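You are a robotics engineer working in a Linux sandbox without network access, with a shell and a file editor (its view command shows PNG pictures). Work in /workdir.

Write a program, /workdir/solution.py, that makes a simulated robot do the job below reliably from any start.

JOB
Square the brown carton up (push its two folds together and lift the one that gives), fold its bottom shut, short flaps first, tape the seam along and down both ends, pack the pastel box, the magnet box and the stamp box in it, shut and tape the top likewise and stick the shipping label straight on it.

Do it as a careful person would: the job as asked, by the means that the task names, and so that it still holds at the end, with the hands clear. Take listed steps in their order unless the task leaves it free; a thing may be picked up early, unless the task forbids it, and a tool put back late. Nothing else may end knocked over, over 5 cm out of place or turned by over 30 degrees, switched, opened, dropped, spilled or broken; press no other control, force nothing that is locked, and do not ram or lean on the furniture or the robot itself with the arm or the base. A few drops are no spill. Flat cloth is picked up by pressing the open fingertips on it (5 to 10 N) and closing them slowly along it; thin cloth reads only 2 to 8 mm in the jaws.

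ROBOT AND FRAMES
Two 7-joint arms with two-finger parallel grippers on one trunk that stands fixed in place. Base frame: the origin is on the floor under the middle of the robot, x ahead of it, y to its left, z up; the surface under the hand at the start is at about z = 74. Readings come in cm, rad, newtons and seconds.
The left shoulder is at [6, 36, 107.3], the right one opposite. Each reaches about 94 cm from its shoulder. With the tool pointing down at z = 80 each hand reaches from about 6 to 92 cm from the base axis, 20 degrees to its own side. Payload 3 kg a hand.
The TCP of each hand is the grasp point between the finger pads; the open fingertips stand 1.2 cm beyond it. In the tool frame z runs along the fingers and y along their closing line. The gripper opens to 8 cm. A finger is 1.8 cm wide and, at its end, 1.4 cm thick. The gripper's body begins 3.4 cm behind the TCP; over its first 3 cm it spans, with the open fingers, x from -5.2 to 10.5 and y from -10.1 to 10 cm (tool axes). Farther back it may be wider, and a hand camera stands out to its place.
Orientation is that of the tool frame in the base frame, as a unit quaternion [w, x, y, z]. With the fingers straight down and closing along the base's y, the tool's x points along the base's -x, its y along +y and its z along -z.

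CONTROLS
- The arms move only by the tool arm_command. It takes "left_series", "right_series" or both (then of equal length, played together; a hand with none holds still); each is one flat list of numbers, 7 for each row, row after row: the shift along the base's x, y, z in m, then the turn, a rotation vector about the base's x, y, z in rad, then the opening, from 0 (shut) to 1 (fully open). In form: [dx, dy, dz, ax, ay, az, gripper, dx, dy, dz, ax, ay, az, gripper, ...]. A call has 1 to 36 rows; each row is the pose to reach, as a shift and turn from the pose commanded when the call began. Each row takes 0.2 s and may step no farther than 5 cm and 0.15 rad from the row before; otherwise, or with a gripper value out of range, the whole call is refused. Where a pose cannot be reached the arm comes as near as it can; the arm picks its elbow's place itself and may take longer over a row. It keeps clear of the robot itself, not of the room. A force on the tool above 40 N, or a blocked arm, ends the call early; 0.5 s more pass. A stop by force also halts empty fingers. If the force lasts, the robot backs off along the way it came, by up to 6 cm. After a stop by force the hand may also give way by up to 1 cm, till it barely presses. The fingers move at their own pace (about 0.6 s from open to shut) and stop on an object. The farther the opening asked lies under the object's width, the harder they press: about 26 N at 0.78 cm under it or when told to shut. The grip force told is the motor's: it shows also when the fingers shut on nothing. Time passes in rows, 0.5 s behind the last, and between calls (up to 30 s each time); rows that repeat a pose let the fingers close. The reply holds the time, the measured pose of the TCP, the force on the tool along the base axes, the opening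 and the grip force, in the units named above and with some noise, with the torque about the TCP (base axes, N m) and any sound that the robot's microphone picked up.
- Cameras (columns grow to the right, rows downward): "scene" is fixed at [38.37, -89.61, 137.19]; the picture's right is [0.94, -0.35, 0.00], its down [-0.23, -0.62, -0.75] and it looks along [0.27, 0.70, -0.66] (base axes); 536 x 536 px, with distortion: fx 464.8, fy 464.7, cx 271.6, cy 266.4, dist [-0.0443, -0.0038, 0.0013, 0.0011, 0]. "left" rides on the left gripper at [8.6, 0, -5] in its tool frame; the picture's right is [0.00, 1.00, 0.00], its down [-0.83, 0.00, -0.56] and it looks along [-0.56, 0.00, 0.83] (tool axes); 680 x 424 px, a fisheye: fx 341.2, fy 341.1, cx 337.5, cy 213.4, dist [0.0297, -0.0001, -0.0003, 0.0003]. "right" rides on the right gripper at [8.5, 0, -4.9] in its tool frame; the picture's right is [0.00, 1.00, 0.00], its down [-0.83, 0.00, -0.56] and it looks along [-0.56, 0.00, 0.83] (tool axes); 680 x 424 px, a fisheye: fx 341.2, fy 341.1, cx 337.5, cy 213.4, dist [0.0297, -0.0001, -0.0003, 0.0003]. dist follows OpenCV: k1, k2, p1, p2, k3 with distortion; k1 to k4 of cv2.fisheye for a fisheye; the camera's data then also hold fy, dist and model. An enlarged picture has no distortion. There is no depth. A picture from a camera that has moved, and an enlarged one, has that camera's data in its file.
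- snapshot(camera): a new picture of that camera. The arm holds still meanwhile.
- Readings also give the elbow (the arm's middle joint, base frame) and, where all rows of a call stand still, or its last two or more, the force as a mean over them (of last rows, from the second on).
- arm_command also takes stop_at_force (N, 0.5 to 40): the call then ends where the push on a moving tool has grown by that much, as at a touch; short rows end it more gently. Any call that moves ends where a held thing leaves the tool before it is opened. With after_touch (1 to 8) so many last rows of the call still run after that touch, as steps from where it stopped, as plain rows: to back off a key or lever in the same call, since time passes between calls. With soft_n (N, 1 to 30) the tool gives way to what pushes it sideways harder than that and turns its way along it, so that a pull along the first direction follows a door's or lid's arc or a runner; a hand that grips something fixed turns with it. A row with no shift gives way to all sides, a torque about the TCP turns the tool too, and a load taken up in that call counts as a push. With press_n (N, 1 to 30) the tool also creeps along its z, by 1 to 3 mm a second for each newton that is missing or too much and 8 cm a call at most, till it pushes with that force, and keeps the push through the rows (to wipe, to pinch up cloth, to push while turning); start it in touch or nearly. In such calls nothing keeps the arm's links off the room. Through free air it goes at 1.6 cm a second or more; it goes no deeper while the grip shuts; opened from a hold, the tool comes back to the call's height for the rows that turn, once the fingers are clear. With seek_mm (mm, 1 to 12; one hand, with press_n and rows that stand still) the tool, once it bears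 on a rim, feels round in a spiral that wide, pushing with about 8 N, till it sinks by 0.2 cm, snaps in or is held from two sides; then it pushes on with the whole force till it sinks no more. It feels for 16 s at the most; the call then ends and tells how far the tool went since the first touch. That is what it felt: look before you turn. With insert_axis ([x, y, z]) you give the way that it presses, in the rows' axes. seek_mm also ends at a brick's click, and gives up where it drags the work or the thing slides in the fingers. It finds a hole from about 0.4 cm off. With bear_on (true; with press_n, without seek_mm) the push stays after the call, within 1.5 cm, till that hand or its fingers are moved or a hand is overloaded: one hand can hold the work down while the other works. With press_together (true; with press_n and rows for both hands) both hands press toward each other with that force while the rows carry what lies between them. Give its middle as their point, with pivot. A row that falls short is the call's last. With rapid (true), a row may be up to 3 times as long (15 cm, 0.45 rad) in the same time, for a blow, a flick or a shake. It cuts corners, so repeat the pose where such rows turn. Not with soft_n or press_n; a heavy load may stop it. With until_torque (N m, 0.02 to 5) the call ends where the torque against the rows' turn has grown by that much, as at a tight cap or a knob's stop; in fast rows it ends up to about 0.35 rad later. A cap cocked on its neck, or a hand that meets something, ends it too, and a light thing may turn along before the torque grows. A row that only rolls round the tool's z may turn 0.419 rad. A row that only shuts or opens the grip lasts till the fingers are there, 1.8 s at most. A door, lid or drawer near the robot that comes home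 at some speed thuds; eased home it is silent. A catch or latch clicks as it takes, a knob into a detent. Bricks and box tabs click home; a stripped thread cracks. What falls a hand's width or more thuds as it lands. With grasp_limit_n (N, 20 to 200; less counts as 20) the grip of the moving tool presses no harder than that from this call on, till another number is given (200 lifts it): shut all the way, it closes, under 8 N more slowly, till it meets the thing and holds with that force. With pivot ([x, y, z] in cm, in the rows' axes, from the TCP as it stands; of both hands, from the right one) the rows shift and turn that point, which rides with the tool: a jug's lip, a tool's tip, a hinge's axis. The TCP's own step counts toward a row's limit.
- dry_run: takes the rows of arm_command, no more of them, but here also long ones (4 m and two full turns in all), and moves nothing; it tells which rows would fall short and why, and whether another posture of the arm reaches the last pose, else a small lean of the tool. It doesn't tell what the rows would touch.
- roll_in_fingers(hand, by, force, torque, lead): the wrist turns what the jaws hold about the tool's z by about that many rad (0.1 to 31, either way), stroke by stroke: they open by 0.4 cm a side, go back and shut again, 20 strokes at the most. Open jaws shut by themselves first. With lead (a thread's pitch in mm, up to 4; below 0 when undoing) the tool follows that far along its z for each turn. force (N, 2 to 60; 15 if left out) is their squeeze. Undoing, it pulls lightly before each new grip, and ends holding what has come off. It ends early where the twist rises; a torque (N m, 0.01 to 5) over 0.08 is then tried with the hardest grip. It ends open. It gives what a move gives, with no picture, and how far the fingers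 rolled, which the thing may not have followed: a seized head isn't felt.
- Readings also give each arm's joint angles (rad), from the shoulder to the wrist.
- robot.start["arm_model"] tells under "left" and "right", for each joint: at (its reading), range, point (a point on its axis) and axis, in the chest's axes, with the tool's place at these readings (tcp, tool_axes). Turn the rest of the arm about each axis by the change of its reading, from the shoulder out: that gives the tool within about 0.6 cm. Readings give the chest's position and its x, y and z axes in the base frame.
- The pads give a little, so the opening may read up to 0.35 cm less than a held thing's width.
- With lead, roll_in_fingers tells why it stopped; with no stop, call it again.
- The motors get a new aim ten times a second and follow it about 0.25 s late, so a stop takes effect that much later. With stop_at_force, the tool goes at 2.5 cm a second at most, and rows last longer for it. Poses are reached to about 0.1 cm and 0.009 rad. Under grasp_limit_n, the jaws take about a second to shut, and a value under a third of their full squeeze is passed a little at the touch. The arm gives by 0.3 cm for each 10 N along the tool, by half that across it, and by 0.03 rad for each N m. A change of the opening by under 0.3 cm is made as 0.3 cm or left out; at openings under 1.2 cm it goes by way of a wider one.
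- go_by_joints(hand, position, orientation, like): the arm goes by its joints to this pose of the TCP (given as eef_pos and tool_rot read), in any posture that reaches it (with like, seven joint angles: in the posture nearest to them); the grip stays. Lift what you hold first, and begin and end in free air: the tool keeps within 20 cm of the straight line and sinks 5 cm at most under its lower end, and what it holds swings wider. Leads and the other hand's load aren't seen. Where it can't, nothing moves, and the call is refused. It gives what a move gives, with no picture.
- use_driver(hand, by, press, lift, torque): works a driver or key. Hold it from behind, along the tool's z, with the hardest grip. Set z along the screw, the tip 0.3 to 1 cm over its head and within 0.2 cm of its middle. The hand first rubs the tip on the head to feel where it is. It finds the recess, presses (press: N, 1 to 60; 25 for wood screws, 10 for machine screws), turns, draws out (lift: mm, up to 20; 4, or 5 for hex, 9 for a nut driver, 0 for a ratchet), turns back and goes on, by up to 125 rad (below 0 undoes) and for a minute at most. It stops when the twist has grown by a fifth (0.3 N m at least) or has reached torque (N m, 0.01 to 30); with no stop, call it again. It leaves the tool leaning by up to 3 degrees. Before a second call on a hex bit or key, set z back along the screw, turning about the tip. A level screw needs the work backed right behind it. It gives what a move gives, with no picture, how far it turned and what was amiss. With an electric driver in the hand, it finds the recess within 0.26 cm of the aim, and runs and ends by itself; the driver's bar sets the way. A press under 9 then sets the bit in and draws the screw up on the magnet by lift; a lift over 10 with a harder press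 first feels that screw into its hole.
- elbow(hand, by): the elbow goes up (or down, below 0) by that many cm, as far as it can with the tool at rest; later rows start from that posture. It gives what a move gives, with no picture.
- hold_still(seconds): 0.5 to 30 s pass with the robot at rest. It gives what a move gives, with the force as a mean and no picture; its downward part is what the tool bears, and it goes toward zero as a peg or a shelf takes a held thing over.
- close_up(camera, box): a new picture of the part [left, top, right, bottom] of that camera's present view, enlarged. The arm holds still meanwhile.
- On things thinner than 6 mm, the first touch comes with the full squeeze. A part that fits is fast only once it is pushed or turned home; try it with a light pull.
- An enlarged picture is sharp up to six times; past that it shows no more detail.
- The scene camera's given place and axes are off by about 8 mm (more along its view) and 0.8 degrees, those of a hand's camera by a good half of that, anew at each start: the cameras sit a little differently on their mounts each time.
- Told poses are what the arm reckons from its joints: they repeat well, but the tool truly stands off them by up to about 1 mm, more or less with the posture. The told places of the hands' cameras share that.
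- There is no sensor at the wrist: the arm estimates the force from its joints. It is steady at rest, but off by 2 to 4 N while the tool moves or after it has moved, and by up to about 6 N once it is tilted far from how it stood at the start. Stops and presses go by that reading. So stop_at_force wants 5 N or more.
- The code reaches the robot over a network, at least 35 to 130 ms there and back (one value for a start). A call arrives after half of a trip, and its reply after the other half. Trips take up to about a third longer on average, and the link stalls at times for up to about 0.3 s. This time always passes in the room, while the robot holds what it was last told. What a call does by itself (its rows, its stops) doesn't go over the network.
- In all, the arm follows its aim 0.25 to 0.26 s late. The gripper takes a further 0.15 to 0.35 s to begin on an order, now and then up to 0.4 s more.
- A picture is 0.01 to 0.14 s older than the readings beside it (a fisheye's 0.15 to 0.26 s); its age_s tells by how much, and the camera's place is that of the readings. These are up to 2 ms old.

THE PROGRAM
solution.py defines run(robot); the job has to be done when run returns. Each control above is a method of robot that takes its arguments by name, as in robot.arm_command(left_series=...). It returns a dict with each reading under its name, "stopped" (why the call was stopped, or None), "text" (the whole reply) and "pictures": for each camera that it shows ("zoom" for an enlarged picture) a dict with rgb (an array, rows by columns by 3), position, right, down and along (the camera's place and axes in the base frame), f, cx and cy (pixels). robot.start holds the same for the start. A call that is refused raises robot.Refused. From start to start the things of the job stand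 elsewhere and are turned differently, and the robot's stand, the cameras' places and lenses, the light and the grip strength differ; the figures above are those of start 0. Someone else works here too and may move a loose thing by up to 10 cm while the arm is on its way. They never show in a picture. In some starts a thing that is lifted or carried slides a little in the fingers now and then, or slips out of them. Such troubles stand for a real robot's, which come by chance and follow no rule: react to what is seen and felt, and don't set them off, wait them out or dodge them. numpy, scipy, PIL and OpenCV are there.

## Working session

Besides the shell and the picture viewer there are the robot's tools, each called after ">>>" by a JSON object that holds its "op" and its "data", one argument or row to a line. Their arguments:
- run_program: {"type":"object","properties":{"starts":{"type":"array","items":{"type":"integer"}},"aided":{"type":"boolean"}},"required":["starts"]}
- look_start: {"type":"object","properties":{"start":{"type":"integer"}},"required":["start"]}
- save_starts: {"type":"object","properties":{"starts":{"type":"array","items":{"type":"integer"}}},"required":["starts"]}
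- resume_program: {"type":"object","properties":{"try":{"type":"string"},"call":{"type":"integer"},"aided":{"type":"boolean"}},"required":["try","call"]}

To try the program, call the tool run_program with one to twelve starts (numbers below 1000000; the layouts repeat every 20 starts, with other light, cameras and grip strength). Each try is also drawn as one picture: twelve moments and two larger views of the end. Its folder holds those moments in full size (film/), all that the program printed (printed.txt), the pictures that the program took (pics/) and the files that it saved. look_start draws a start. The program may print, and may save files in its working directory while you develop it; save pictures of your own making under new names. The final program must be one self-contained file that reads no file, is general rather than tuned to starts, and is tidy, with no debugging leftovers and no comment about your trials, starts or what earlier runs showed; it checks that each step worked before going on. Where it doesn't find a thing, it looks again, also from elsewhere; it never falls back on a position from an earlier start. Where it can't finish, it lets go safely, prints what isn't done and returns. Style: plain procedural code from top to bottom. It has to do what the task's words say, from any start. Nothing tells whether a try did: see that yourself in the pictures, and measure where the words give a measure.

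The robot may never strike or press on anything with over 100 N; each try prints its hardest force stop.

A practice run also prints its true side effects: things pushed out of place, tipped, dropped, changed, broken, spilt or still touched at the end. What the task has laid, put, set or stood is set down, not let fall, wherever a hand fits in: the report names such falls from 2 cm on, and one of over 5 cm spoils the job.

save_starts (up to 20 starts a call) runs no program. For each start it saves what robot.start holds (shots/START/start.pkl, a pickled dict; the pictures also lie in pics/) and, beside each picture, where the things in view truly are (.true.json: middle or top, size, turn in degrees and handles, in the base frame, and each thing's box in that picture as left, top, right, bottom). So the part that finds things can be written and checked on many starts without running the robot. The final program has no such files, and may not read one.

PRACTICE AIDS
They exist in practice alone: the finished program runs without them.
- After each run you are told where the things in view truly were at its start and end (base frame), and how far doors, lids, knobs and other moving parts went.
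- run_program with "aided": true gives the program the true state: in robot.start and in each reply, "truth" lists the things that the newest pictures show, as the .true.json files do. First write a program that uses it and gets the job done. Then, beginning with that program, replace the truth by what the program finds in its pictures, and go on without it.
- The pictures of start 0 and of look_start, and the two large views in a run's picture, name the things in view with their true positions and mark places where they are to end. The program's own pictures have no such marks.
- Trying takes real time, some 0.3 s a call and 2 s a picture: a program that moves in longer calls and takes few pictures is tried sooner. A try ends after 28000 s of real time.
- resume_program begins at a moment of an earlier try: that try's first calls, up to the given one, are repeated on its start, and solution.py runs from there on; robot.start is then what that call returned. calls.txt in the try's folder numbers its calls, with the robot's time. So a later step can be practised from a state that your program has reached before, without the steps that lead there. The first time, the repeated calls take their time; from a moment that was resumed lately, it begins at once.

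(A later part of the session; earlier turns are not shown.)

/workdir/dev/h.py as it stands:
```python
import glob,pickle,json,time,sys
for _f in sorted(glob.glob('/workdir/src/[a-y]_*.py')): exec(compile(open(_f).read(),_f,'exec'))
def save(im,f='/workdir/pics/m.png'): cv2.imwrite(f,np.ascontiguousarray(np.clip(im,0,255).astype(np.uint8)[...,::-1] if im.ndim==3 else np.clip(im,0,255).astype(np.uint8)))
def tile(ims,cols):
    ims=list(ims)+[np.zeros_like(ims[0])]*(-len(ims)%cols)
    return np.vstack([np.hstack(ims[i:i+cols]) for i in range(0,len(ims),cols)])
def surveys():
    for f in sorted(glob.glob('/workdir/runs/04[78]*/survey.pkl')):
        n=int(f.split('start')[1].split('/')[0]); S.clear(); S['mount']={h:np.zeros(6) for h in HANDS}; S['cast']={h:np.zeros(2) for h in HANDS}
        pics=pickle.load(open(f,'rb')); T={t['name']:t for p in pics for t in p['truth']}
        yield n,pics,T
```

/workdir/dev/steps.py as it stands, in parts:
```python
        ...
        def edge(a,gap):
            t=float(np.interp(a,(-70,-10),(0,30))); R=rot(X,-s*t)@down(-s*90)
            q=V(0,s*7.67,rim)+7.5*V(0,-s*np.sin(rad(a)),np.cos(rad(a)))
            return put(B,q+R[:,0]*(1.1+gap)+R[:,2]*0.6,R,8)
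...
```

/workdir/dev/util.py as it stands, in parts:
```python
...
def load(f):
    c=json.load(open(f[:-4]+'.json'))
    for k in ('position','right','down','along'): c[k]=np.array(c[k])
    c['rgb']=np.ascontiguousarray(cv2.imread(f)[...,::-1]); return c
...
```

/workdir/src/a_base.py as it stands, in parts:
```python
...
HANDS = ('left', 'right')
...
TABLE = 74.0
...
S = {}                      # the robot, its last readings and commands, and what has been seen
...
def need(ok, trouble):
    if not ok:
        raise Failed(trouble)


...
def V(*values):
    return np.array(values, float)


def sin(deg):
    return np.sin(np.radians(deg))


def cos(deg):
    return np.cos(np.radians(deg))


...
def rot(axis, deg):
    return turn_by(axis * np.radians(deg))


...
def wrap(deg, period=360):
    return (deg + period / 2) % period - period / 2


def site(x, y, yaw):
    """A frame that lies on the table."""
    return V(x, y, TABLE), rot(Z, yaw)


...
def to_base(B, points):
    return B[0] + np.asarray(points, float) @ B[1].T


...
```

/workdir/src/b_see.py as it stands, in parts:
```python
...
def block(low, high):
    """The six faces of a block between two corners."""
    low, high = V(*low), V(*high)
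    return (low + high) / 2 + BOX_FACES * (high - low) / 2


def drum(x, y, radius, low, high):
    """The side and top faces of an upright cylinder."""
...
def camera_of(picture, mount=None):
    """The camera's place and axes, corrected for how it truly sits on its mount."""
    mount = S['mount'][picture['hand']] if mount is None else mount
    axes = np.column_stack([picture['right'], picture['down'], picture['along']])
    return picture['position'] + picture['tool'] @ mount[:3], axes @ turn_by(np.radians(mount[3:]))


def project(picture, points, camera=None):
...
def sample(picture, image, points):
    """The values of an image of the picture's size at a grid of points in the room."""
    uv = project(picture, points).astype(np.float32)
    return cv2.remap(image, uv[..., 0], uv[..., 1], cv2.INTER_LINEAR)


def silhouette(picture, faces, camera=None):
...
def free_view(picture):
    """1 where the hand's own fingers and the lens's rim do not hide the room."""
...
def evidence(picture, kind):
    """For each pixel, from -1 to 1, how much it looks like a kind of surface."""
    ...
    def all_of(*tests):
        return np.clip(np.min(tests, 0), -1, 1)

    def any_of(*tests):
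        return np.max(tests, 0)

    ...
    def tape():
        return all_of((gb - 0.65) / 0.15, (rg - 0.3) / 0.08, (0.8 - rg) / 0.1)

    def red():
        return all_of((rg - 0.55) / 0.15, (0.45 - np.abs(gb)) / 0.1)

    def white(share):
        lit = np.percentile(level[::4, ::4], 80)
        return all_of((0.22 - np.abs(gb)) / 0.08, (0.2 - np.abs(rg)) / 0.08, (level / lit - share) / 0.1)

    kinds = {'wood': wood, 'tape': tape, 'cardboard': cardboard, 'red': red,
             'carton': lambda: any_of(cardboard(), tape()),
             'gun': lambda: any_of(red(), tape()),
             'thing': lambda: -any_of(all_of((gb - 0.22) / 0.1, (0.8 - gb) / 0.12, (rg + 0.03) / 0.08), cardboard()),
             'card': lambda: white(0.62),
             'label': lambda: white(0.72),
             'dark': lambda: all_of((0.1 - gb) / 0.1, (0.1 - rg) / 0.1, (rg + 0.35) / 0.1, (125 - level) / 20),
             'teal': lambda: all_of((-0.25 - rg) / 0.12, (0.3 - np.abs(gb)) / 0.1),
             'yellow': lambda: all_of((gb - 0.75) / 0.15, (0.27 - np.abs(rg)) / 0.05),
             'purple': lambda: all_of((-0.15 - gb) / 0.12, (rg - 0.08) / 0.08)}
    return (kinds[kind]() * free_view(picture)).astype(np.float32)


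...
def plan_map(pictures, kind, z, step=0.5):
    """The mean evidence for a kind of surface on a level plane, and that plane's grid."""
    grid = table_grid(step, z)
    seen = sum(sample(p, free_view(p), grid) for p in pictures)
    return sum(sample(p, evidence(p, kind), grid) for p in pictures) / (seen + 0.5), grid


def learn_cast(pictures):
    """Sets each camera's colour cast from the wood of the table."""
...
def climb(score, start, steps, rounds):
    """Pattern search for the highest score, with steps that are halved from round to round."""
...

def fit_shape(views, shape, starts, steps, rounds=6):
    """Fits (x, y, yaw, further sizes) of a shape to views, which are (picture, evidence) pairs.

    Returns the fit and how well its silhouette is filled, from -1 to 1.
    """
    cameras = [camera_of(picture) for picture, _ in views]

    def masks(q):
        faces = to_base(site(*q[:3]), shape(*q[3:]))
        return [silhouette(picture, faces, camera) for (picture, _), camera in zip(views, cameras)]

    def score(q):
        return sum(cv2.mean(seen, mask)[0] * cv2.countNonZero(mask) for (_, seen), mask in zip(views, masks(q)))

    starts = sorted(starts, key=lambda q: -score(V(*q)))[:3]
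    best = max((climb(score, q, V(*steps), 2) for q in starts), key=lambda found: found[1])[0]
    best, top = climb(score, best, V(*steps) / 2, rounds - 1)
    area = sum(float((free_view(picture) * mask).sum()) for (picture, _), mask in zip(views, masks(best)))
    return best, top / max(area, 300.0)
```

View /workdir/pics/m.png

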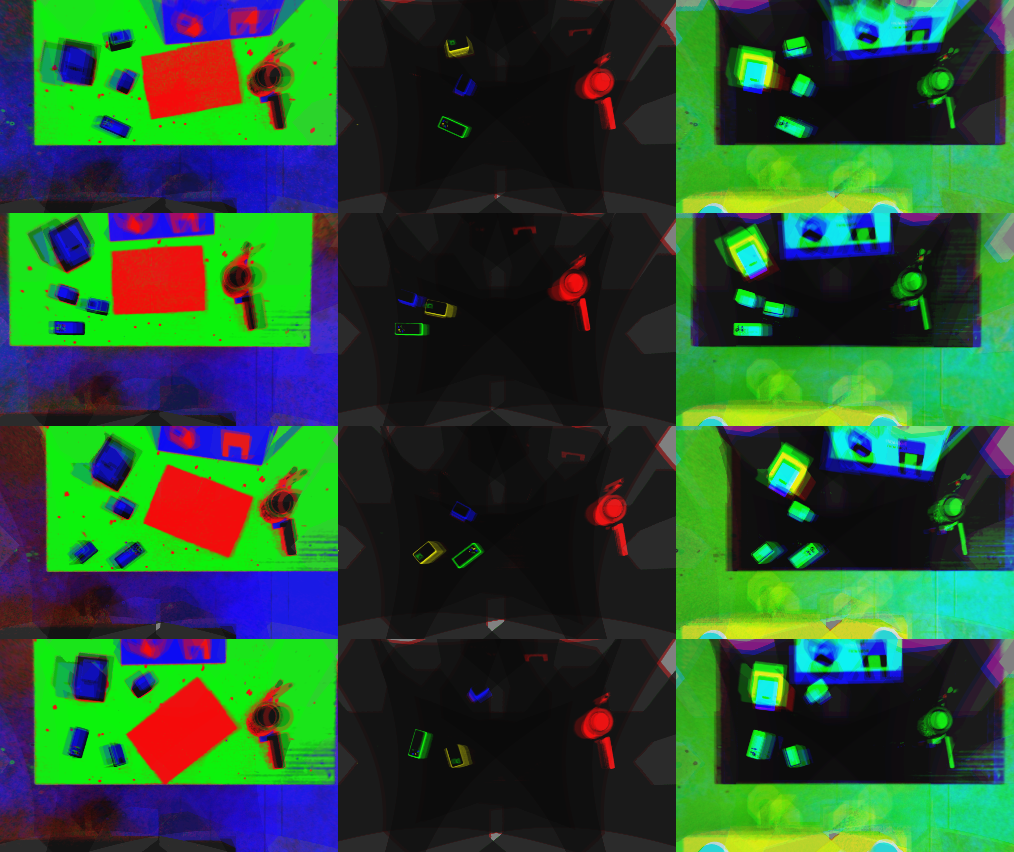

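```bash
cd /workdir; python3 - <<'E'
s=open('src/b_see.py').read()
a=s.index("def fit_shape")
s=s[:a]+'''def fit_shape(views, shape, starts, steps, rounds=6):
    """Fits (x, y, yaw, further sizes) of a shape to views, which are (picture, evidence) pairs.

    Returns the fit and how well its silhouette is filled, from -1 to 1.
    """
    cameras = [camera_of(picture) for picture, _ in views]

    def masks(q):
        faces = to_base(site(*q[:3]), shape(*q[3:]))
        return [silhouette(picture, faces, camera) for (picture, _), camera in zip(views, cameras)]

    def score(q):
        return sum(cv2.mean(seen, mask)[0] * cv2.countNonZero(mask) for (_, seen), mask in zip(views, masks(q)))

    starts = sorted(starts, key=lambda q: -score(V(*q)))[:3]
    best = max((climb(score, q, V(*steps), 2) for q in starts), key=lambda found: found[1])[0]
    best, top = climb(score, best, V(*steps) / 2, rounds - 1)
    area = sum(float((free_view(picture) * mask).sum()) for (picture, _), mask in zip(views, masks(best)))
    return best, top / max(area, 300.0)


def views_of(pictures, kind):
    return [(p, evidence(p, kind)) for p in pictures]


def strongest(seen, grid, blur):
    """Where a plan map is strongest after blurring over so many cells."""
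    return grid.reshape(-1, 3)[np.argmax(cv2.GaussianBlur(seen, (0, 0), blur))]
'''
open('src/b_see.py','w').write(s)
E
cat > src/c_find.py <<'E'


# ---------------------------------------------------------------- finding things

BOXES = {'pastel box': ('teal', (11.0, 4.8, 2.6)), 'magnet box': ('yellow', (8.2, 5.0, 3.2)),
         'stamp box': ('purple', (6.6, 4.6, 3.6))}
FLAT = V(12.65, 18.55)      # half sizes of the flat carton: bottom to top flaps, fold to fold
LABEL = V(5.7, 3.8)         # half sizes of the label
LABEL_HEIGHT = 7.5
CARD_LEAN = 31


def slab(half, low, high):
    return block((-half[0], -half[1], low), (half[0], half[1], high))


def find_table(pictures):
    """The table top's near, right and left edge."""
    seen, grid = plan_map(pictures, 'wood', TABLE)
    solid = cv2.morphologyEx((seen > 0.2).astype(np.uint8), cv2.MORPH_OPEN, np.ones((5, 5), np.uint8))
    _, parts, stats, _ = cv2.connectedComponentsWithStats(solid)
    top = grid[parts == 1 + np.argmax(stats[1:, cv2.CC_STAT_AREA])]
    near = np.percentile(top[:, 0], 1)
    return (near, *np.percentile(top[top[:, 0] < near + 25, 1], [0.3, 99.7]))


def find_card(pictures):
    """The middle of the instruction card's foot."""
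    face = V((0, -21, 0), (0, 21, 0), (10 * sin(CARD_LEAN), 21, 10 * cos(CARD_LEAN)),
             (10 * sin(CARD_LEAN), -21, 10 * cos(CARD_LEAN)))
    starts = [(x, y, 0) for x in np.arange(S['table'][0] + 30, 96, 4) for y in np.arange(-45, 0, 7)]
    views = [(p, np.minimum(evidence(p, 'thing') * 0.4 + np.maximum(evidence(p, 'card'), 0) * 0.6, 1)) for p in pictures]
    place, fill = fit_shape(views, lambda: face[None], starts, (3, 4, 4), 5)
    need(fill > 0.3, 'the instruction card was not found')
    return place


def find_flat(pictures, near=None):
    """The flat carton. Its x runs from the bottom to the top flaps; the slots lie toward its +y."""
    if near is None:
        x, y, _ = strongest(*plan_map(pictures, 'cardboard', TABLE + 1), 14)
        starts = [(x, y, yaw) for yaw in range(-80, 100, 15)]
    else:
        starts = [near]
    place, fill = fit_shape(views_of(pictures, 'cardboard'), lambda: slab(FLAT, 0.2, 0.9), starts, (2, 2, 4), 7)
    if fill < 0.6:
        return None
    along, across = np.meshgrid(np.r_[-11:-6:0.5, 6:11:0.5], np.arange(2.3, 4.7, 0.1))
    depth = []
    for s in (1, -1):
        points = to_base(site(*place), np.stack([along, s * across, np.full_like(along, 1.2)], -1))
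        lines = [np.log(sample(p, p['rgb'][..., 1].astype(np.float32), points) + 5).mean(1) for p in pictures
                 if sample(p, free_view(p), points).min() > 0.9]
        depth.append(np.mean([np.median(line) - line.min() for line in lines] or [0]))
    if near is None and depth[1] > depth[0]:
        place[2] += 180
    return V(*place[:2], wrap(place[2]))


def gun_shape():
    return np.vstack([block((-15.35, -2.9, 1.5), (-2.3, -0.7, 4.3)), drum(3.7, 0.85, 5.4, 0.4, 5.4)])


def find_gun(pictures):
    x, y, _ = strongest(*plan_map(pictures, 'gun', TABLE + 4.5), 6)
    starts = [(*(V(x, y, 0) - rot(Z, yaw) @ V(3.7, 0.85, 0))[:2], yaw) for yaw in range(-180, 180, 10)]
    place, fill = fit_shape(views_of(pictures, 'gun'), gun_shape, starts, (1, 1, 4))
    return place if fill > 0.5 else None


def find_box(pictures, name):
    """A box's (x, y, yaw) and its length, width and height as it lies."""
    colour, size = BOXES[name]
    seen, grid = plan_map(pictures, colour, TABLE + 2.5)
    x, y, _ = strongest(np.maximum(seen + 0.8, 0) * (seen > -0.6) * (grid[..., 0] > S['table'][0]), grid, 5)
    views = []
    for p in pictures:
        own = np.maximum(evidence(p, colour), 0)
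        others = np.max([evidence(p, c) for c in ('teal', 'yellow', 'purple', 'red') if c != colour], 0)
        views.append((p, np.maximum(evidence(p, 'thing') - np.maximum(others, 0), 3 * own - 1)))
    starts = [(x + dx, y + dy, yaw) for yaw in range(0, 180, 20) for dx, dy in ((0, 0), (2, 0), (-2, 0), (0, 2), (0, -2))]
    place, fill = fit_shape(views, lambda: slab(V(*size) / 2, 0, size[2]), starts, (1, 1, 8))
    return (place, size, fill)


def find_label(pictures):
    """The label on its feeder; its x points from the end that stands out into the feeder."""
    seen, grid = plan_map(pictures, 'dark', TABLE + 6)
    white = plan_map(pictures, 'label', TABLE + LABEL_HEIGHT)[0]
    inside = (grid[..., 0] > S['table'][0] + 4) & (grid[..., 1] < S['table'][2])
    both = np.sqrt(cv2.GaussianBlur(np.maximum(seen, 0) * inside, (0, 0), 8) * cv2.GaussianBlur(np.maximum(white, 0), (0, 0), 8))
    x, y, _ = strongest(both, grid, 1)
    starts = [(x, y, yaw) for yaw in range(-180, 180, 15)]
    sheet = slab(LABEL, LABEL_HEIGHT, LABEL_HEIGHT)[4:5]
    views = [(p, cv2.morphologyEx(evidence(p, 'label'), cv2.MORPH_CLOSE, np.ones((5, 5), np.uint8))) for p in pictures]
    place, fill = fit_shape(views, lambda: sheet, starts, (1.5, 1.5, 6))
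    body = block((-3.3, -6, 0), (8.5, 6, LABEL_HEIGHT))
    views = views_of(pictures, 'dark')
    dark = [sum((e * silhouette(p, to_base(site(*place[:2], place[2] + k), body))).sum() for p, e in views) for k in (0, 180)]
    return V(*place[:2], wrap(place[2] + 180 * np.argmax(dark))), fill
E
cd dev; cat >> h.py <<'E'
def true_flat(T):
    t=T['brown carton']; yaw=t['yaw']+90; c=V(*t['centre'][:2],0)-rot(Z,yaw)@Y*7.5
    return V(c[0],c[1],yaw)
def true_place(t,dy=0): return V(*t['centre'][:2],t['yaw']+dy)
def err(a,b,per=360): return 'None' if a is None else '(%.2f %.2f %.1f)'%(a[0]-b[0],a[1]-b[1],wrap(a[2]-b[2],per))
E
cat > v6.py <<'E'
exec(open('/workdir/dev/h.py').read())
CAL=pickle.load(open('cal.pkl','rb')); ims=[]
for n,pics,T in surveys():
    S['mount'],S['cast']=CAL[n]; t=time.time()
    S['table']=find_table(pics); card=find_card(pics)
    s=f"{n} table {np.round(S['table'],1)} card {np.round(card,1)} flat {err(find_flat(pics),true_flat(T))} gun {err(find_gun(pics),true_place(T['red tape gun']))}\n   "
    for b in BOXES:
        p,size,fill=find_box(pics,b); s+=f"{b[:3]} {err(p,true_place(T[b]),180)} {fill:.2f} "
    p,fill=find_label(pics); s+=f"lab {err(p,true_place(T['shipping label'],90))} {fill:.2f}"
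    print(s,f'{time.time()-t:.1f}s')
E
python3 v6.py
```

```text
Traceback (most recent call last):
  File "/workdir/dev/v6.py", line 6, in <module>
    s=f"{n} table {np.round(S['table'],1)} card {np.round(card,1)} flat {err(find_flat(pics),true_flat(T))} gun {err(find_gun(pics),true_place(T['red tape gun']))}\n   "
                                                                                                                                               ~^^^^^^^^^^^^^^^^
KeyError: 'red tape gun'
```

```bash
cd /workdir/dev; cat >> h.py <<'E'
def layout(n):
    T={}
    for c in ('left','right','scene'):
        d=json.load(open(f'/workdir/shots/{n%20}/pics/000_{c}.true.json'))
        d=d if isinstance(d,list) else d.get('things',d)
        T.update({t['name']:t for t in d})
    return T
_surveys=surveys
def surveys():
    for n,pics,T in _surveys(): yield n,pics,{**layout(n),**T}
E
python3 v6.py
```

```text
Traceback (most recent call last):
  File "/workdir/dev/v6.py", line 6, in <module>
    s=f"{n} table {np.round(S['table'],1)} card {np.round(card,1)} flat {err(find_flat(pics),true_flat(T))} gun {err(find_gun(pics),true_place(T['red tape gun']))}\n   "
                                                                                                                                               ~^^^^^^^^^^^^^^^^
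KeyError: 'red tape gun'
```

```bash
cd /workdir/dev; cat > /tmp/t.py <<'E'
exec(open('/workdir/dev/h.py').read())
for n in range(20):
    T=layout(n); print(n,[k for k in ('red tape gun','pastel box','magnet box','stamp box','shipping label','label feeder','brown carton') if k not in T], [k for k in T if 'carton' not in k and 'box' not in k])
E
python3 /tmp/t.py
```

```text
0 ['red tape gun'] ['shipping label', 'label feeder']
1 [] ['shipping label', 'red tape gun', 'label feeder']
2 [] ['shipping label', 'label feeder', 'red tape gun']
3 ['red tape gun'] ['shipping label', 'label feeder']
4 ['red tape gun'] ['shipping label', 'label feeder']
5 [] ['shipping label', 'label feeder', 'red tape gun']
6 ['red tape gun'] ['shipping label', 'label feeder']
7 ['red tape gun', 'label feeder'] ['shipping label']
8 ['red tape gun', 'label feeder'] ['shipping label']
9 ['red tape gun'] ['shipping label', 'label feeder']
10 ['red tape gun'] ['shipping label', 'label feeder']
11 [] ['shipping label', 'label feeder', 'red tape gun']
12 ['red tape gun'] ['shipping label', 'label feeder']
13 ['red tape gun'] ['shipping label', 'label feeder']
14 ['label feeder', 'brown carton'] ['shipping label', 'red tape gun']
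15 [] ['shipping label', 'label feeder', 'red tape gun']
16 [] ['shipping label', 'label feeder', 'red tape gun']
17 ['red tape gun'] ['shipping label', 'label feeder']
18 ['red tape gun'] ['shipping label', 'label feeder']
19 [] ['shipping label', 'label feeder', 'red tape gun']
```

```bash
cd /workdir/dev; cat > v6.py <<'E'
exec(open('/workdir/dev/h.py').read())
CAL=pickle.load(open('cal.pkl','rb')); ims=[]
for n,pics,T in surveys():
    S['mount'],S['cast']=CAL[n]; t=time.time()
    S['table']=find_table(pics); card=find_card(pics); g=find_gun(pics)
    s=f"{n} table {np.round(S['table'],1)} card {np.round(card,1)} flat {err(find_flat(pics),true_flat(T))} gun {err(g,true_place(T['red tape gun'])) if 'red tape gun' in T else np.round(g,1)}\n   "
    for b in BOXES:
        p,size,fill=find_box(pics,b); s+=f"{b[:3]} {err(p,true_place(T[b]),180)} {fill:.2f} "
    p,fill=find_label(pics); s+=f"lab {err(p,true_place(T['shipping label'],90))} {fill:.2f}"
    print(s,f'{time.time()-t:.1f}s')
E
python3 v6.py
```

```text
0 table [ 42. -90.  26.] card [ 87.1 -33.5  -1.2] flat (-0.25 -0.16 0.5) gun [ 62.8 -65.8  10.2]
   pas (20.90 -90.75 -75.8) 0.60 mag (12.86 -108.50 89.0) 0.60 sta (18.60 -93.22 32.5) 0.59 lab (0.06 -0.06 -0.2) 0.94 7.3s
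22 table [ 47. -84.  36.] card [ 92.4 -19.8   4.8] flat (-0.08 -0.17 0.0) gun None
   pas (19.60 -92.37 9.8) 0.65 mag (22.00 -101.50 68.2) 0.64 sta (-3.73 -88.80 -55.0) 0.63 lab (0.05 0.06 0.4) 0.94 8.9s
28 table [ 42. -89.  31.] card [ 84.4 -41.2   3.8] flat (0.17 -0.19 0.5) gun (0.20 -0.25 0.1)
   pas (22.50 -92.51 -63.2) 0.55 mag (-9.30 -90.20 77.0) 0.55 sta (7.65 -88.00 17.2) 0.55 lab (0.28 0.04 0.2) 0.94 9.5s
31 table [ 27.  -78.5  41. ] card [ 68. -30.   6.] flat (-0.15 0.01 -0.5) gun None
   pas (35.30 -105.75 73.0) 0.51 mag (24.80 -100.70 -3.8) 0.53 sta (21.57 -92.84 -20.2) 0.40 lab (0.04 0.07 -0.9) 0.92 8.0s
33 table [ 47.  -78.5  41. ] card [ 90.4 -19.8   4.2] flat (-0.01 -0.28 -0.2) gun None
   pas (22.00 -101.20 -81.0) 0.56 mag (12.12 -88.80 -75.2) 0.55 sta (9.30 -100.40 -77.5) 0.55 lab (0.14 -0.11 -0.3) 0.96 8.4s
34 table [ 42.5 -90.   26. ] card [ 87.6 -38.5  -7.8] flat (-0.17 -0.10 0.4) gun (0.23 -0.13 0.0)
   pas (24.80 -91.07 53.0) 0.84 mag (43.60 -103.30 82.0) 0.00 sta (27.90 -88.60 -22.0) 0.00 lab (0.11 0.06 0.6) 0.95 6.7s
36 table [ 27.5 -84.   36. ] card [ 69.1 -30.   -4.5] flat (0.36 -0.16 0.2) gun None
   pas (36.16 -94.65 59.0) 0.57 mag (50.50 -104.85 -32.5) 0.59 sta (19.30 -95.00 9.0) 0.57 lab (0.02 0.10 0.2) 0.91 8.8s
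39 table [ 42.5 -88.   30.5] card [ 90.2 -24.    0.8] flat (-0.04 -0.15 0.2) gun None
   pas (12.53 -107.05 14.8) 0.71 mag (19.20 -91.45 -25.5) 0.70 sta (-6.50 -81.75 52.5) 0.71 lab (-0.13 -0.15 0.2) 0.96 9.7s
```

```bash
cd /workdir; python3 - <<'E'
s=open('src/b_see.py').read()
s=s.replace('''    """The mean evidence for a kind of surface on a level plane, and that plane's grid."""''','''    """How much of a kind of surface shows on a level plane, from 0 to 1, and that plane's grid."""''')
s=s.replace("sum(sample(p, evidence(p, kind), grid) for p in pictures) / (seen + 0.5), grid","sum(sample(p, np.maximum(evidence(p, kind), 0), grid) for p in pictures) / (seen + 0.5), grid")
open('src/b_see.py','w').write(s)
s=open('src/c_find.py').read()
s=s.replace("(seen > 0.2).astype","(seen > 0.4).astype")
s=s.replace('''    seen, grid = plan_map(pictures, colour, TABLE + 2.5)
    x, y, _ = strongest(np.maximum(seen + 0.8, 0) * (seen > -0.6) * (grid[..., 0] > S['table'][0]), grid, 5)
''','''    x, y, _ = strongest(*on_table(pictures, colour, 2.5), 5)
''')
s=s.replace("strongest(*plan_map(pictures, 'cardboard', TABLE + 1), 14)","strongest(*on_table(pictures, 'cardboard', 1), 14)")
s=s.replace("strongest(*plan_map(pictures, 'gun', TABLE + 4.5), 6)","strongest(*on_table(pictures, 'gun', 4.5), 6)")
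s=s.replace('''    seen, grid = plan_map(pictures, 'dark', TABLE + 6)
    white = plan_map(pictures, 'label', TABLE + LABEL_HEIGHT)[0]
    inside = (grid[..., 0] > S['table'][0] + 4) & (grid[..., 1] < S['table'][2])
    both = np.sqrt(cv2.GaussianBlur(np.maximum(seen, 0) * inside, (0, 0), 8) * cv2.GaussianBlur(np.maximum(white, 0), (0, 0), 8))
    x, y, _ = strongest(both, grid, 1)
''','''    dark, grid = on_table(pictures, 'dark', 6)
    x, y, _ = strongest(cv2.GaussianBlur(dark, (0, 0), 8) * on_table(pictures, 'label', LABEL_HEIGHT)[0], grid, 6)
''')
s=s.replace('''def find_card(''','''def on_table(pictures, kind, height):
    """The plan map of a kind of surface at a height over the table, without what lies beside the table."""
    seen, grid = plan_map(pictures, kind, TABLE + height)
    near, right, left = S['table']
    return seen * ((grid[..., 0] > near - 3) & (grid[..., 1] > right) & (grid[..., 1] < left)), grid


def find_card(''')
open('src/c_find.py','w').write(s)
E
cd dev; python3 v6.py
```

```text
0 table [ 42. -90.  26.] card [ 87.1 -33.5  -1.2] flat (-0.25 -0.16 0.5) gun [ 62.8 -65.8  10.2]
   pas (-0.10 0.00 -0.5) 0.99 mag (-0.08 0.06 1.5) 0.57 sta (-0.09 -0.07 -0.5) 1.25 lab (0.06 -0.12 -1.5) 0.94 7.2s
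22 table [ 47.5 -83.5  35.5] card [ 92.4 -19.5   5. ] flat (-0.08 -0.17 0.0) gun None
   pas (0.04 -0.03 0.0) 1.09 mag (0.00 0.00 0.5) 0.67 sta (0.21 0.01 0.0) 1.32 lab (0.05 0.06 0.4) 0.94 6.7s
28 table [ 42.5 -89.   31. ] card [ 84.5 -41.2   3.5] flat (0.17 -0.19 0.5) gun (0.20 -0.25 0.1)
   pas (0.19 -0.07 0.0) 1.02 mag (0.26 -0.14 2.5) 0.62 sta (0.15 -0.16 -0.2) 1.26 lab (0.20 -0.01 -0.5) 0.94 6.0s
31 table [ 27.5 -78.5  40.5] card [ 67.2 -29.8   3.8] flat (-0.15 0.01 -0.5) gun None
   pas (-0.11 0.09 0.0) 1.04 mag (0.05 0.11 -0.5) 0.57 sta (0.01 0.01 0.2) 1.23 lab (-0.02 0.08 0.4) 0.91 7.0s
33 table [ 47.5 -78.5  40.5] card [ 90.5 -19.5   3.2] flat (-0.01 -0.28 -0.2) gun None
   pas (0.12 -0.07 0.2) 1.00 mag (0.02 -0.08 -1.2) 0.62 sta (0.14 -0.12 -0.5) 1.18 lab (0.14 -0.14 0.2) 0.97 7.3s
34 table [ 42.5 -90.   25.5] card [ 87.6 -38.5  -7.8] flat (-0.17 -0.10 0.4) gun (0.23 -0.13 0.0)
   pas (-0.01 -0.10 0.8) 1.09 mag (-0.15 0.20 -2.0) 0.67 sta (0.12 0.03 0.5) 1.28 lab (0.11 0.07 1.0) 0.94 6.8s
36 table [ 27.5 -83.5  36. ] card [ 69.1 -30.   -4.5] flat (0.36 -0.16 0.2) gun None
   pas (-0.06 -0.03 0.2) 1.05 mag (-0.09 0.15 0.8) 0.75 sta (-0.08 0.00 0.0) 1.17 lab (0.01 0.12 0.4) 0.91 7.5s
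39 table [ 42.5 -88.   30.5] card [ 90.2 -24.    0.8] flat (-0.04 -0.15 0.2) gun None
   pas (0.06 -0.05 0.5) 1.04 mag (-0.11 -0.07 1.0) 0.58 sta (0.00 -0.12 0.5) 1.29 lab (0.04 -0.15 -0.1) 0.97 6.9s
```

```bash
cd /workdir/dev; cat > v7.py <<'E'
exec(open('/workdir/dev/h.py').read())
CAL=pickle.load(open('cal.pkl','rb')); ims=[]
def outline(im,p,faces,col=(0,0,255)):
    m=silhouette(p,faces); im[(m-cv2.erode(m,np.ones((3,3),np.uint8)))>0]=col
def crop(im,p,c,w,h,k):
    u,v=project(p,c); return cv2.resize(cv2.getRectSubPix(np.clip(im,0,255).astype(np.uint8),(w,h),(float(u),float(v))),None,fx=k,fy=k,interpolation=cv2.INTER_NEAREST)
for n,pics,T in surveys():
    S['mount'],S['cast']=CAL[n]
    if n in (22,31):
        B=site(*true_place(T['red tape gun']))
        for p in (pics[1],pics[3]):
            a=p['rgb'].copy(); outline(a,p,to_base(B,gun_shape())); e=np.stack([evidence(p,'red'),evidence(p,'tape'),evidence(p,'dark')],-1)*127+128
            ims+=[crop(a,p,B[0]+Z*3,190,190,2),crop(e,p,B[0]+Z*3,190,190,2)]
        t=T['magnet box']; B=site(*true_place(t))
        for p in (pics[0],pics[4]):
            a=p['rgb'].copy(); e=np.stack([evidence(p,'yellow'),evidence(p,'thing'),evidence(p,'cardboard')],-1)*127+128
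            ims+=[crop(a,p,B[0]+Z*2,95,95,4),crop(e,p,B[0]+Z*2,95,95,4)]
save(tile(ims,4))
E
python3 v7.py
```

```text
(no output)
```

View /workdir/pics/m.png

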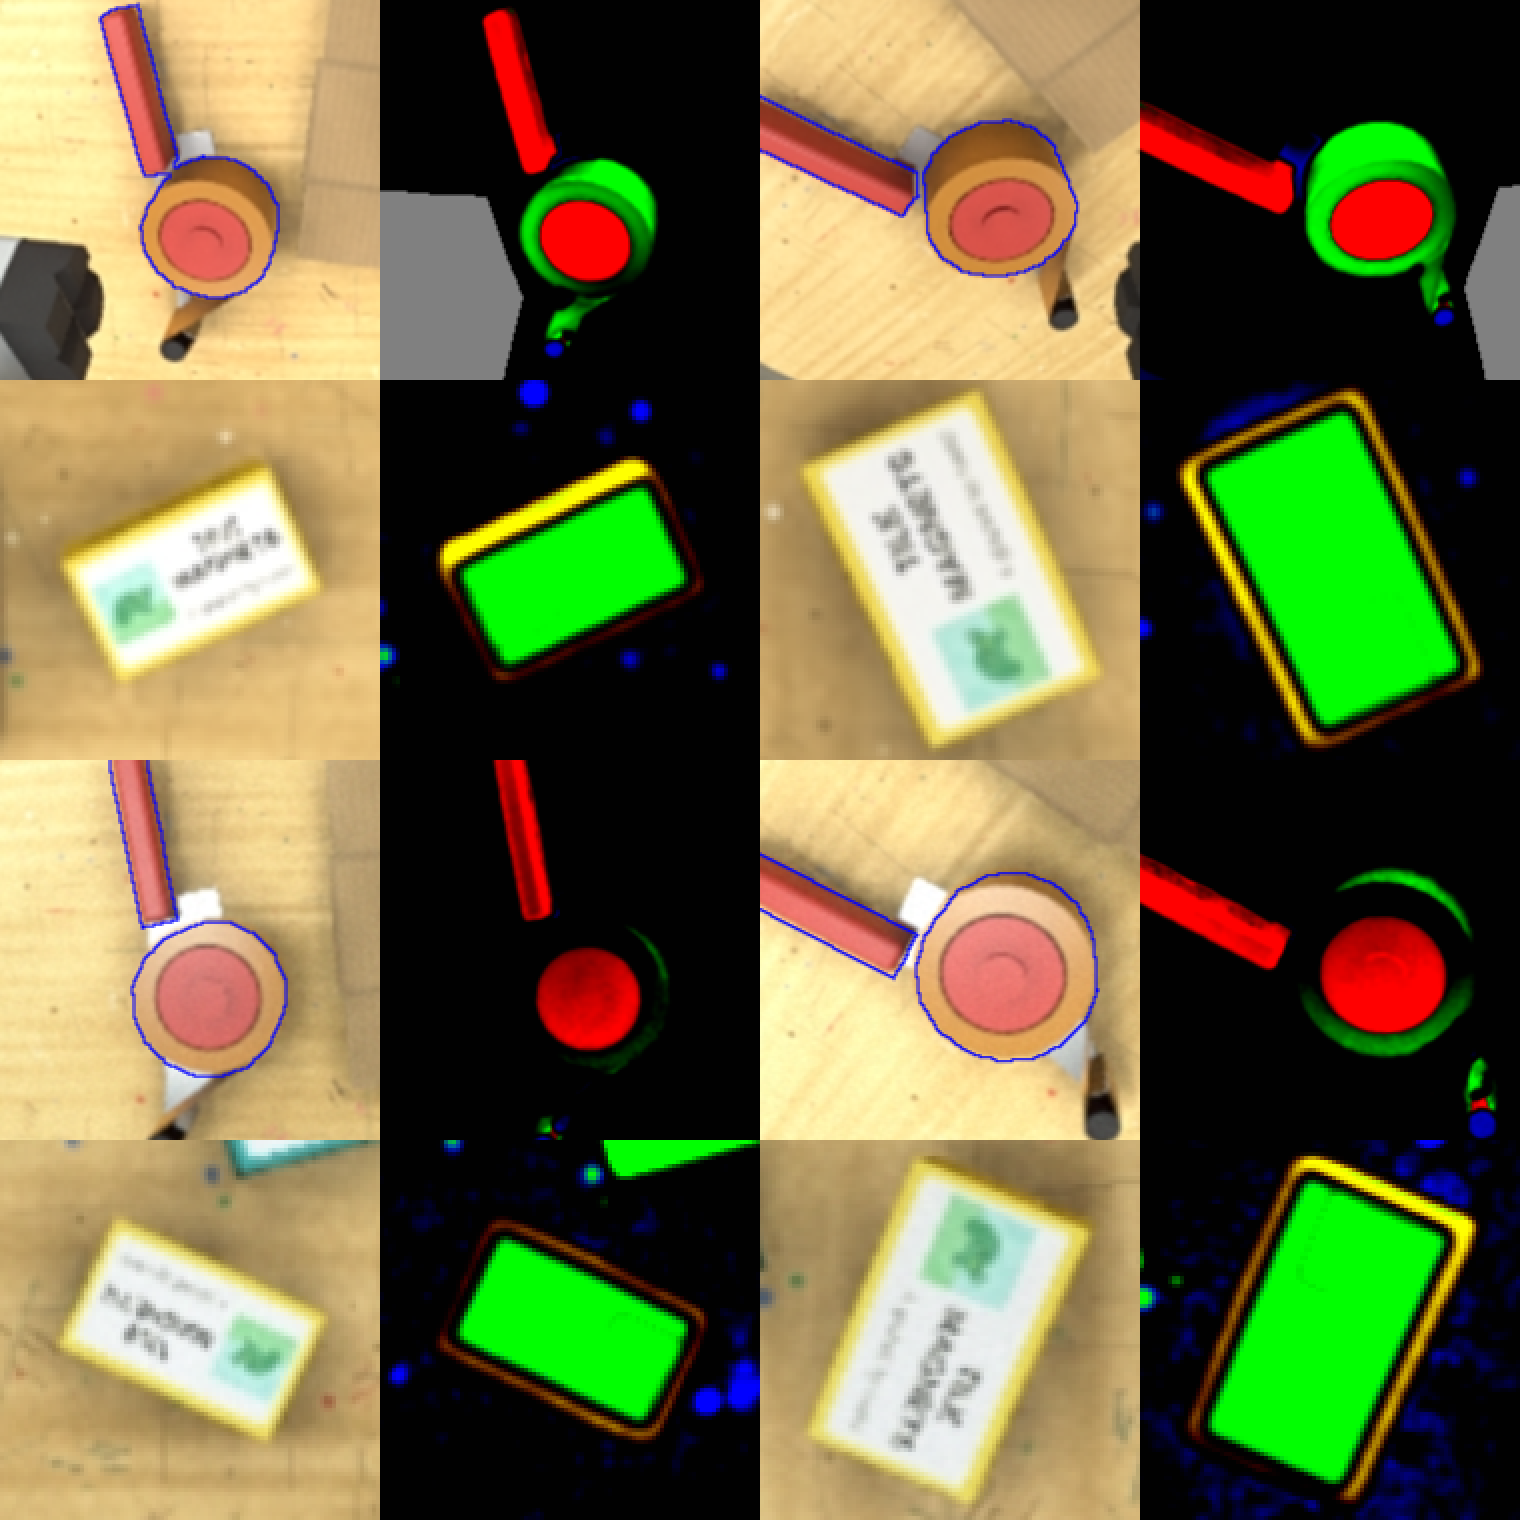

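```bash
cd /workdir; python3 - <<'E'
s=open('src/b_see.py').read()
s=s.replace('''    def red():
        return all_of((rg - 0.55) / 0.15, (0.45 - np.abs(gb)) / 0.1)

''','')
s=s.replace("'cardboard': cardboard, 'red': red,","'cardboard': cardboard,")
s=s.replace("""             'gun': lambda: any_of(red(), tape()),
""","""             'red': lambda: all_of((brown - 0.25) / 0.15, (rg - 0.35) / 0.1, (0.45 - np.abs(gb)) / 0.1),
""")
s=s.replace("all_of((gb - 0.75) / 0.15, (0.27 - np.abs(rg)) / 0.05)","all_of((-0.2 - brown) / 0.06, (gb - 0.54) / 0.1, (0.27 - np.abs(rg)) / 0.05)")
open('src/b_see.py','w').write(s)
s=open('src/c_find.py').read()
s=s.replace("drum(3.7, 0.85, 5.4, 0.4, 5.4)])","drum(3.7, 0.85, 3.6, 5.4, 5.5)])").replace("'gun'","'red'")
s=s.replace("strongest(*on_table(pictures, 'red', 4.5), 6)","strongest(*on_table(pictures, 'red', 5.5), 4)")
open('src/c_find.py','w').write(s)
E
cd dev; python3 v6.py; cat > v8.py <<'E'
exec(open('/workdir/dev/h.py').read())
CAL=pickle.load(open('cal.pkl','rb')); D=[]
for n,pics,T in surveys():
    S['mount'],S['cast']=CAL[n]
    if 'red tape gun' in T:
        B=site(*true_place(T['red tape gun']))
        D+=[(p,camera_of(p),evidence(p,'red'),B) for p in pics if p['hand']=='right']
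def sc(q):
    f=np.vstack([block(q[:3],q[3:6]),drum(q[6],q[7],q[8],q[9]-0.1,q[9])])
    return sum((e*silhouette(p,to_base(B,f),c)).sum() for p,c,e,B in D)
print(np.round(climb(sc,(-15.35,-2.9,1.5,-2.3,-0.7,4.3,3.7,0.85,3.6,5.5),np.full(10,0.2),3)[0],2))
E
python3 v8.py
```

```text
0 table [ 42. -90.  26.] card [ 87.1 -33.5  -1.2] flat (-0.25 -0.16 0.5) gun [ 62.6 -65.7  10.2]
   pas (-0.10 0.00 -0.5) 0.99 mag (-0.01 0.06 0.5) 0.75 sta (-0.09 -0.07 -0.5) 1.25 lab (0.06 -0.12 -1.5) 0.94 8.5s
22 table [ 47.5 -83.5  35.5] card [ 92.4 -19.5   5. ] flat (-0.08 -0.17 0.0) gun (-0.09 -0.09 0.2)
   pas (0.04 -0.03 0.0) 1.08 mag (0.00 0.06 -0.5) 0.93 sta (0.21 0.01 0.0) 1.31 lab (0.05 0.06 0.4) 0.94 8.0s
28 table [ 42.5 -89.   31. ] card [ 84.5 -41.2   3.5] flat (0.17 -0.19 0.5) gun (0.10 -0.12 0.8)
   pas (0.19 -0.07 0.0) 1.02 mag (0.36 -0.14 1.0) 0.71 sta (0.15 -0.16 -0.2) 1.26 lab (0.20 -0.01 -0.5) 0.94 8.7s
31 table [ 27.5 -78.5  40.5] card [ 67.2 -29.8   3.8] flat (-0.15 0.01 -0.5) gun (-0.27 0.15 0.0)
   pas (-0.11 0.09 0.0) 1.03 mag (-0.01 0.11 0.5) 0.84 sta (0.01 0.01 0.2) 1.23 lab (-0.02 0.08 0.4) 0.91 9.2s
33 table [ 47.5 -78.5  40.5] card [ 90.5 -19.5   3.2] flat (-0.01 -0.28 -0.2) gun (-0.21 0.04 0.4)
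   pas (0.12 -0.07 0.2) 0.99 mag (0.02 -0.08 0.0) 0.81 sta (0.14 -0.12 -0.5) 1.18 lab (0.14 -0.14 0.2) 0.97 8.9s
34 table [ 42.5 -90.   25.5] card [ 87.6 -38.5  -7.8] flat (-0.17 -0.10 0.4) gun (-0.09 0.00 0.4)
   pas (-0.01 -0.10 0.8) 1.08 mag (-0.02 0.11 -0.8) 0.95 sta (0.12 0.03 0.5) 1.27 lab (0.11 0.07 1.0) 0.94 9.0s
36 table [ 27.5 -83.5  36. ] card [ 69.1 -30.   -4.5] flat (0.36 -0.16 0.2) gun (0.17 0.03 1.4)
   pas (-0.06 -0.03 0.2) 1.04 mag (-0.09 0.15 0.0) 0.92 sta (-0.08 0.00 0.0) 1.17 lab (0.01 0.12 0.4) 0.91 9.7s
39 table [ 42.5 -88.   30.5] card [ 90.2 -24.    0.8] flat (-0.04 -0.15 0.2) gun (-0.18 0.16 0.0)
   pas (0.06 -0.05 0.5) 1.04 mag (-0.05 -0.11 0.5) 0.75 sta (0.00 -0.12 0.5) 1.28 lab (0.04 -0.15 -0.1) 0.97 8.2s
[-15.    -2.7    1.95  -2.5   -0.9    4.4    3.6    0.85   3.6    5.45]
```

```bash
cd /workdir; sed -i 's/block((-15.35, -2.9, 1.5), (-2.3, -0.7, 4.3)), drum(3.7, 0.85, 3.6, 5.4, 5.5)/block((-15.1, -2.8, 1.7), (-2.4, -0.8, 4.4)), drum(3.65, 0.85, 3.6, 5.35, 5.45)/' src/c_find.py; cd dev; cat > v9.py <<'E'
exec(open('/workdir/dev/h.py').read())
CAL=pickle.load(open('cal.pkl','rb')); L={}
SV={n%20:(n,p) for n,p,T in surveys()}
EDGE={0:41,1:39,2:47,3:30,4:32,5:28,6:27,7:42,8:42,9:26,10:37,11:25,12:24,13:46,14:41,15:31,16:28,17:46,18:36,19:42}
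for n in range(20):
    T=layout(n); S['mount']={h:np.zeros(6) for h in HANDS}; S['cast']={h:np.zeros(2) for h in HANDS}
    if n in SV:
        pics=SV[n][1]; S['mount'],S['cast']=CAL[SV[n][0]]; S['table']=find_table(pics); T.update({t['name']:t for p in pics for t in p['truth']})
    else:
        st=pickle.load(open(f'/workdir/shots/{n}/start.pkl','rb')); p=dict(st['pictures']['scene'])
        t=np.linspace(0.01,0.7,50); r=np.tan(t); k=p['dist']; r=r*(1+k[0]*r*r+k[1]*r**4)
        p['dist']=np.linalg.lstsq(np.c_[t**3,t**5,t**7,t**9],r-t,rcond=None)[0]; p.update(hand='left',tool=np.eye(3),free=np.ones(p['rgb'].shape[:2],np.float32))
        pics=[p]
        for h in HANDS:
            q=dict(st['pictures'][h]); q.update(hand=h,tool=Rotation.from_quat(np.roll(st[h+'_tool_rot'],-1)).as_matrix(),tcp=V(*st[h+'_eef_pos']),opening=8)
            if h=='right': pics.append(q)
        learn_cast([p,dict(p,hand='right')] if 0 else pics)
        S['table']=(EDGE[n]+0.5,-85,33)
    try: card=find_card(pics)
    except Failed: card=None
    gun=true_place(T['red tape gun']) if 'red tape gun' in T else find_gun(pics)
    L[n]=dict(table=S['table'],card=card,gun=gun,flat=true_flat(T),label=true_place(T['shipping label'],90),**{b:true_place(T[b]) for b in BOXES})
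    print(n,{k:(None if v is None else np.round(v).astype(int).tolist()) for k,v in L[n].items() if k in('card','gun','flat')})
pickle.dump(L,open('layouts.pkl','wb'))
E
python3 v9.py
```

```text
0 {'card': [87, -34, -1], 'gun': [63, -66, 10], 'flat': [61, -34, 0]}
1 {'card': [86, -27, 4], 'gun': [63, -51, 10], 'flat': [70, -21, 13]}
2 {'card': [92, -20, 5], 'gun': [68, -56, 10], 'flat': [65, -27, -8]}
3 {'card': [76, -32, 0], 'gun': None, 'flat': [48, -22, 12]}
4 {'card': [77, -28, 8], 'gun': None, 'flat': [50, -33, -5]}
5 {'card': [74, -26, 4], 'gun': [48, -51, 10], 'flat': [45, -25, 4]}
6 {'card': [72, -33, -5], 'gun': [48, -56, 12], 'flat': [43, -19, -20]}
7 {'card': [92, -27, 10], 'gun': [63, -56, 10], 'flat': [58, -25, 7]}
8 {'card': [84, -41, 4], 'gun': [63, -61, 10], 'flat': [68, -31, 10]}
9 {'card': [72, -28, -11], 'gun': [49, -55, 6], 'flat': [47, -24, -12]}
10 {'card': [82, -34, 8], 'gun': [58, -66, 14], 'flat': [58, -36, -1]}
11 {'card': [67, -30, 4], 'gun': [48, -51, 10], 'flat': [45, -22, 5]}
12 {'card': [68, -26, 6], 'gun': [48, -61, 11], 'flat': [45, -29, -1]}
13 {'card': [90, -20, 3], 'gun': [68, -51, 10], 'flat': [73, -18, 3]}
14 {'card': [88, -38, -8], 'gun': [63, -66, 10], 'flat': [66, -34, -22]}
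15 {'card': [80, -14, 2], 'gun': [53, -51, 10], 'flat': [54, -18, -6]}
16 {'card': [69, -30, -4], 'gun': [48, -56, 10], 'flat': [50, -23, 83]}
17 {'card': [96, -24, -6], 'gun': [67, -67, 10], 'flat': [61, -33, -1]}
18 {'card': [84, -14, -4], 'gun': [58, -46, 13], 'flat': [51, -15, -5]}
19 {'card': [90, -24, 1], 'gun': [63, -61, 10], 'flat': [63, -28, 38]}
```

```bash
cd /workdir/dev; cat >> h.py <<'E'
def layouts():
    L=pickle.load(open('/workdir/dev/layouts.pkl','rb'))
    if L[3]['gun'] is None: L[3]['gun']=V(53,-56,10); L[4]['gun']=V(53,-66,10)
    L[17]['card']=V(86,-24,-6); L[7]['card']=V(90,-27,5); L[9]['card']=V(72,-28,-7)
    return L
def px(p): p=np.asarray(p); return np.stack([(42-p[...,1])*2.6,(102-p[...,0])*2.6],-1).astype(np.int32)
def draw(im,place,lo,hi,col,t=1):
    cv2.polylines(im,[px(to_base(site(*place),[(lo[0],lo[1],0),(hi[0],lo[1],0),(hi[0],hi[1],0),(lo[0],hi[1],0)]))],True,col,t)
def draw_layout(n,l):
    im=np.full((240,300,3),255,np.uint8); cv2.putText(im,str(n),(4,16),0,0.5,(0,0,0),1)
    cv2.line(im,px(V(l['table'][0],42)).tolist(),px(V(l['table'][0],-80)).tolist(),(150,150,150))
    for s in (36,-36): cv2.circle(im,px(V(12,s)).tolist(),3,(0,0,0),-1)
    draw(im,l['card'],(0,-21),(16,21),(0,0,255)); draw(im,l['gun'],(-15.3,-2.9),(-2,-0.7),(255,0,0)); draw(im,l['gun'],(-3,-6.2),(15.3,6.2),(255,0,0))
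    draw(im,l['flat'],-FLAT,FLAT,(160,110,50)); draw(im,l['label'],(-3.3,-6),(8.5,6),(0,0,0)); draw(im,l['label'],-LABEL,LABEL,(120,120,120))
    for b,c in zip(BOXES,((0,160,160),(200,180,0),(150,0,200))): draw(im,l[b],-V(*BOXES[b][1])/2,V(*BOXES[b][1])/2,c,2)
    cv2.rectangle(im,(0,0),(299,239),(0,0,0)); return im
E
cat > /tmp/t.py <<'E'
exec(open('/workdir/dev/h.py').read())
save(tile([draw_layout(n,l) for n,l in layouts().items()],5))
E
python3 /tmp/t.py
```

```text
(no output)
```

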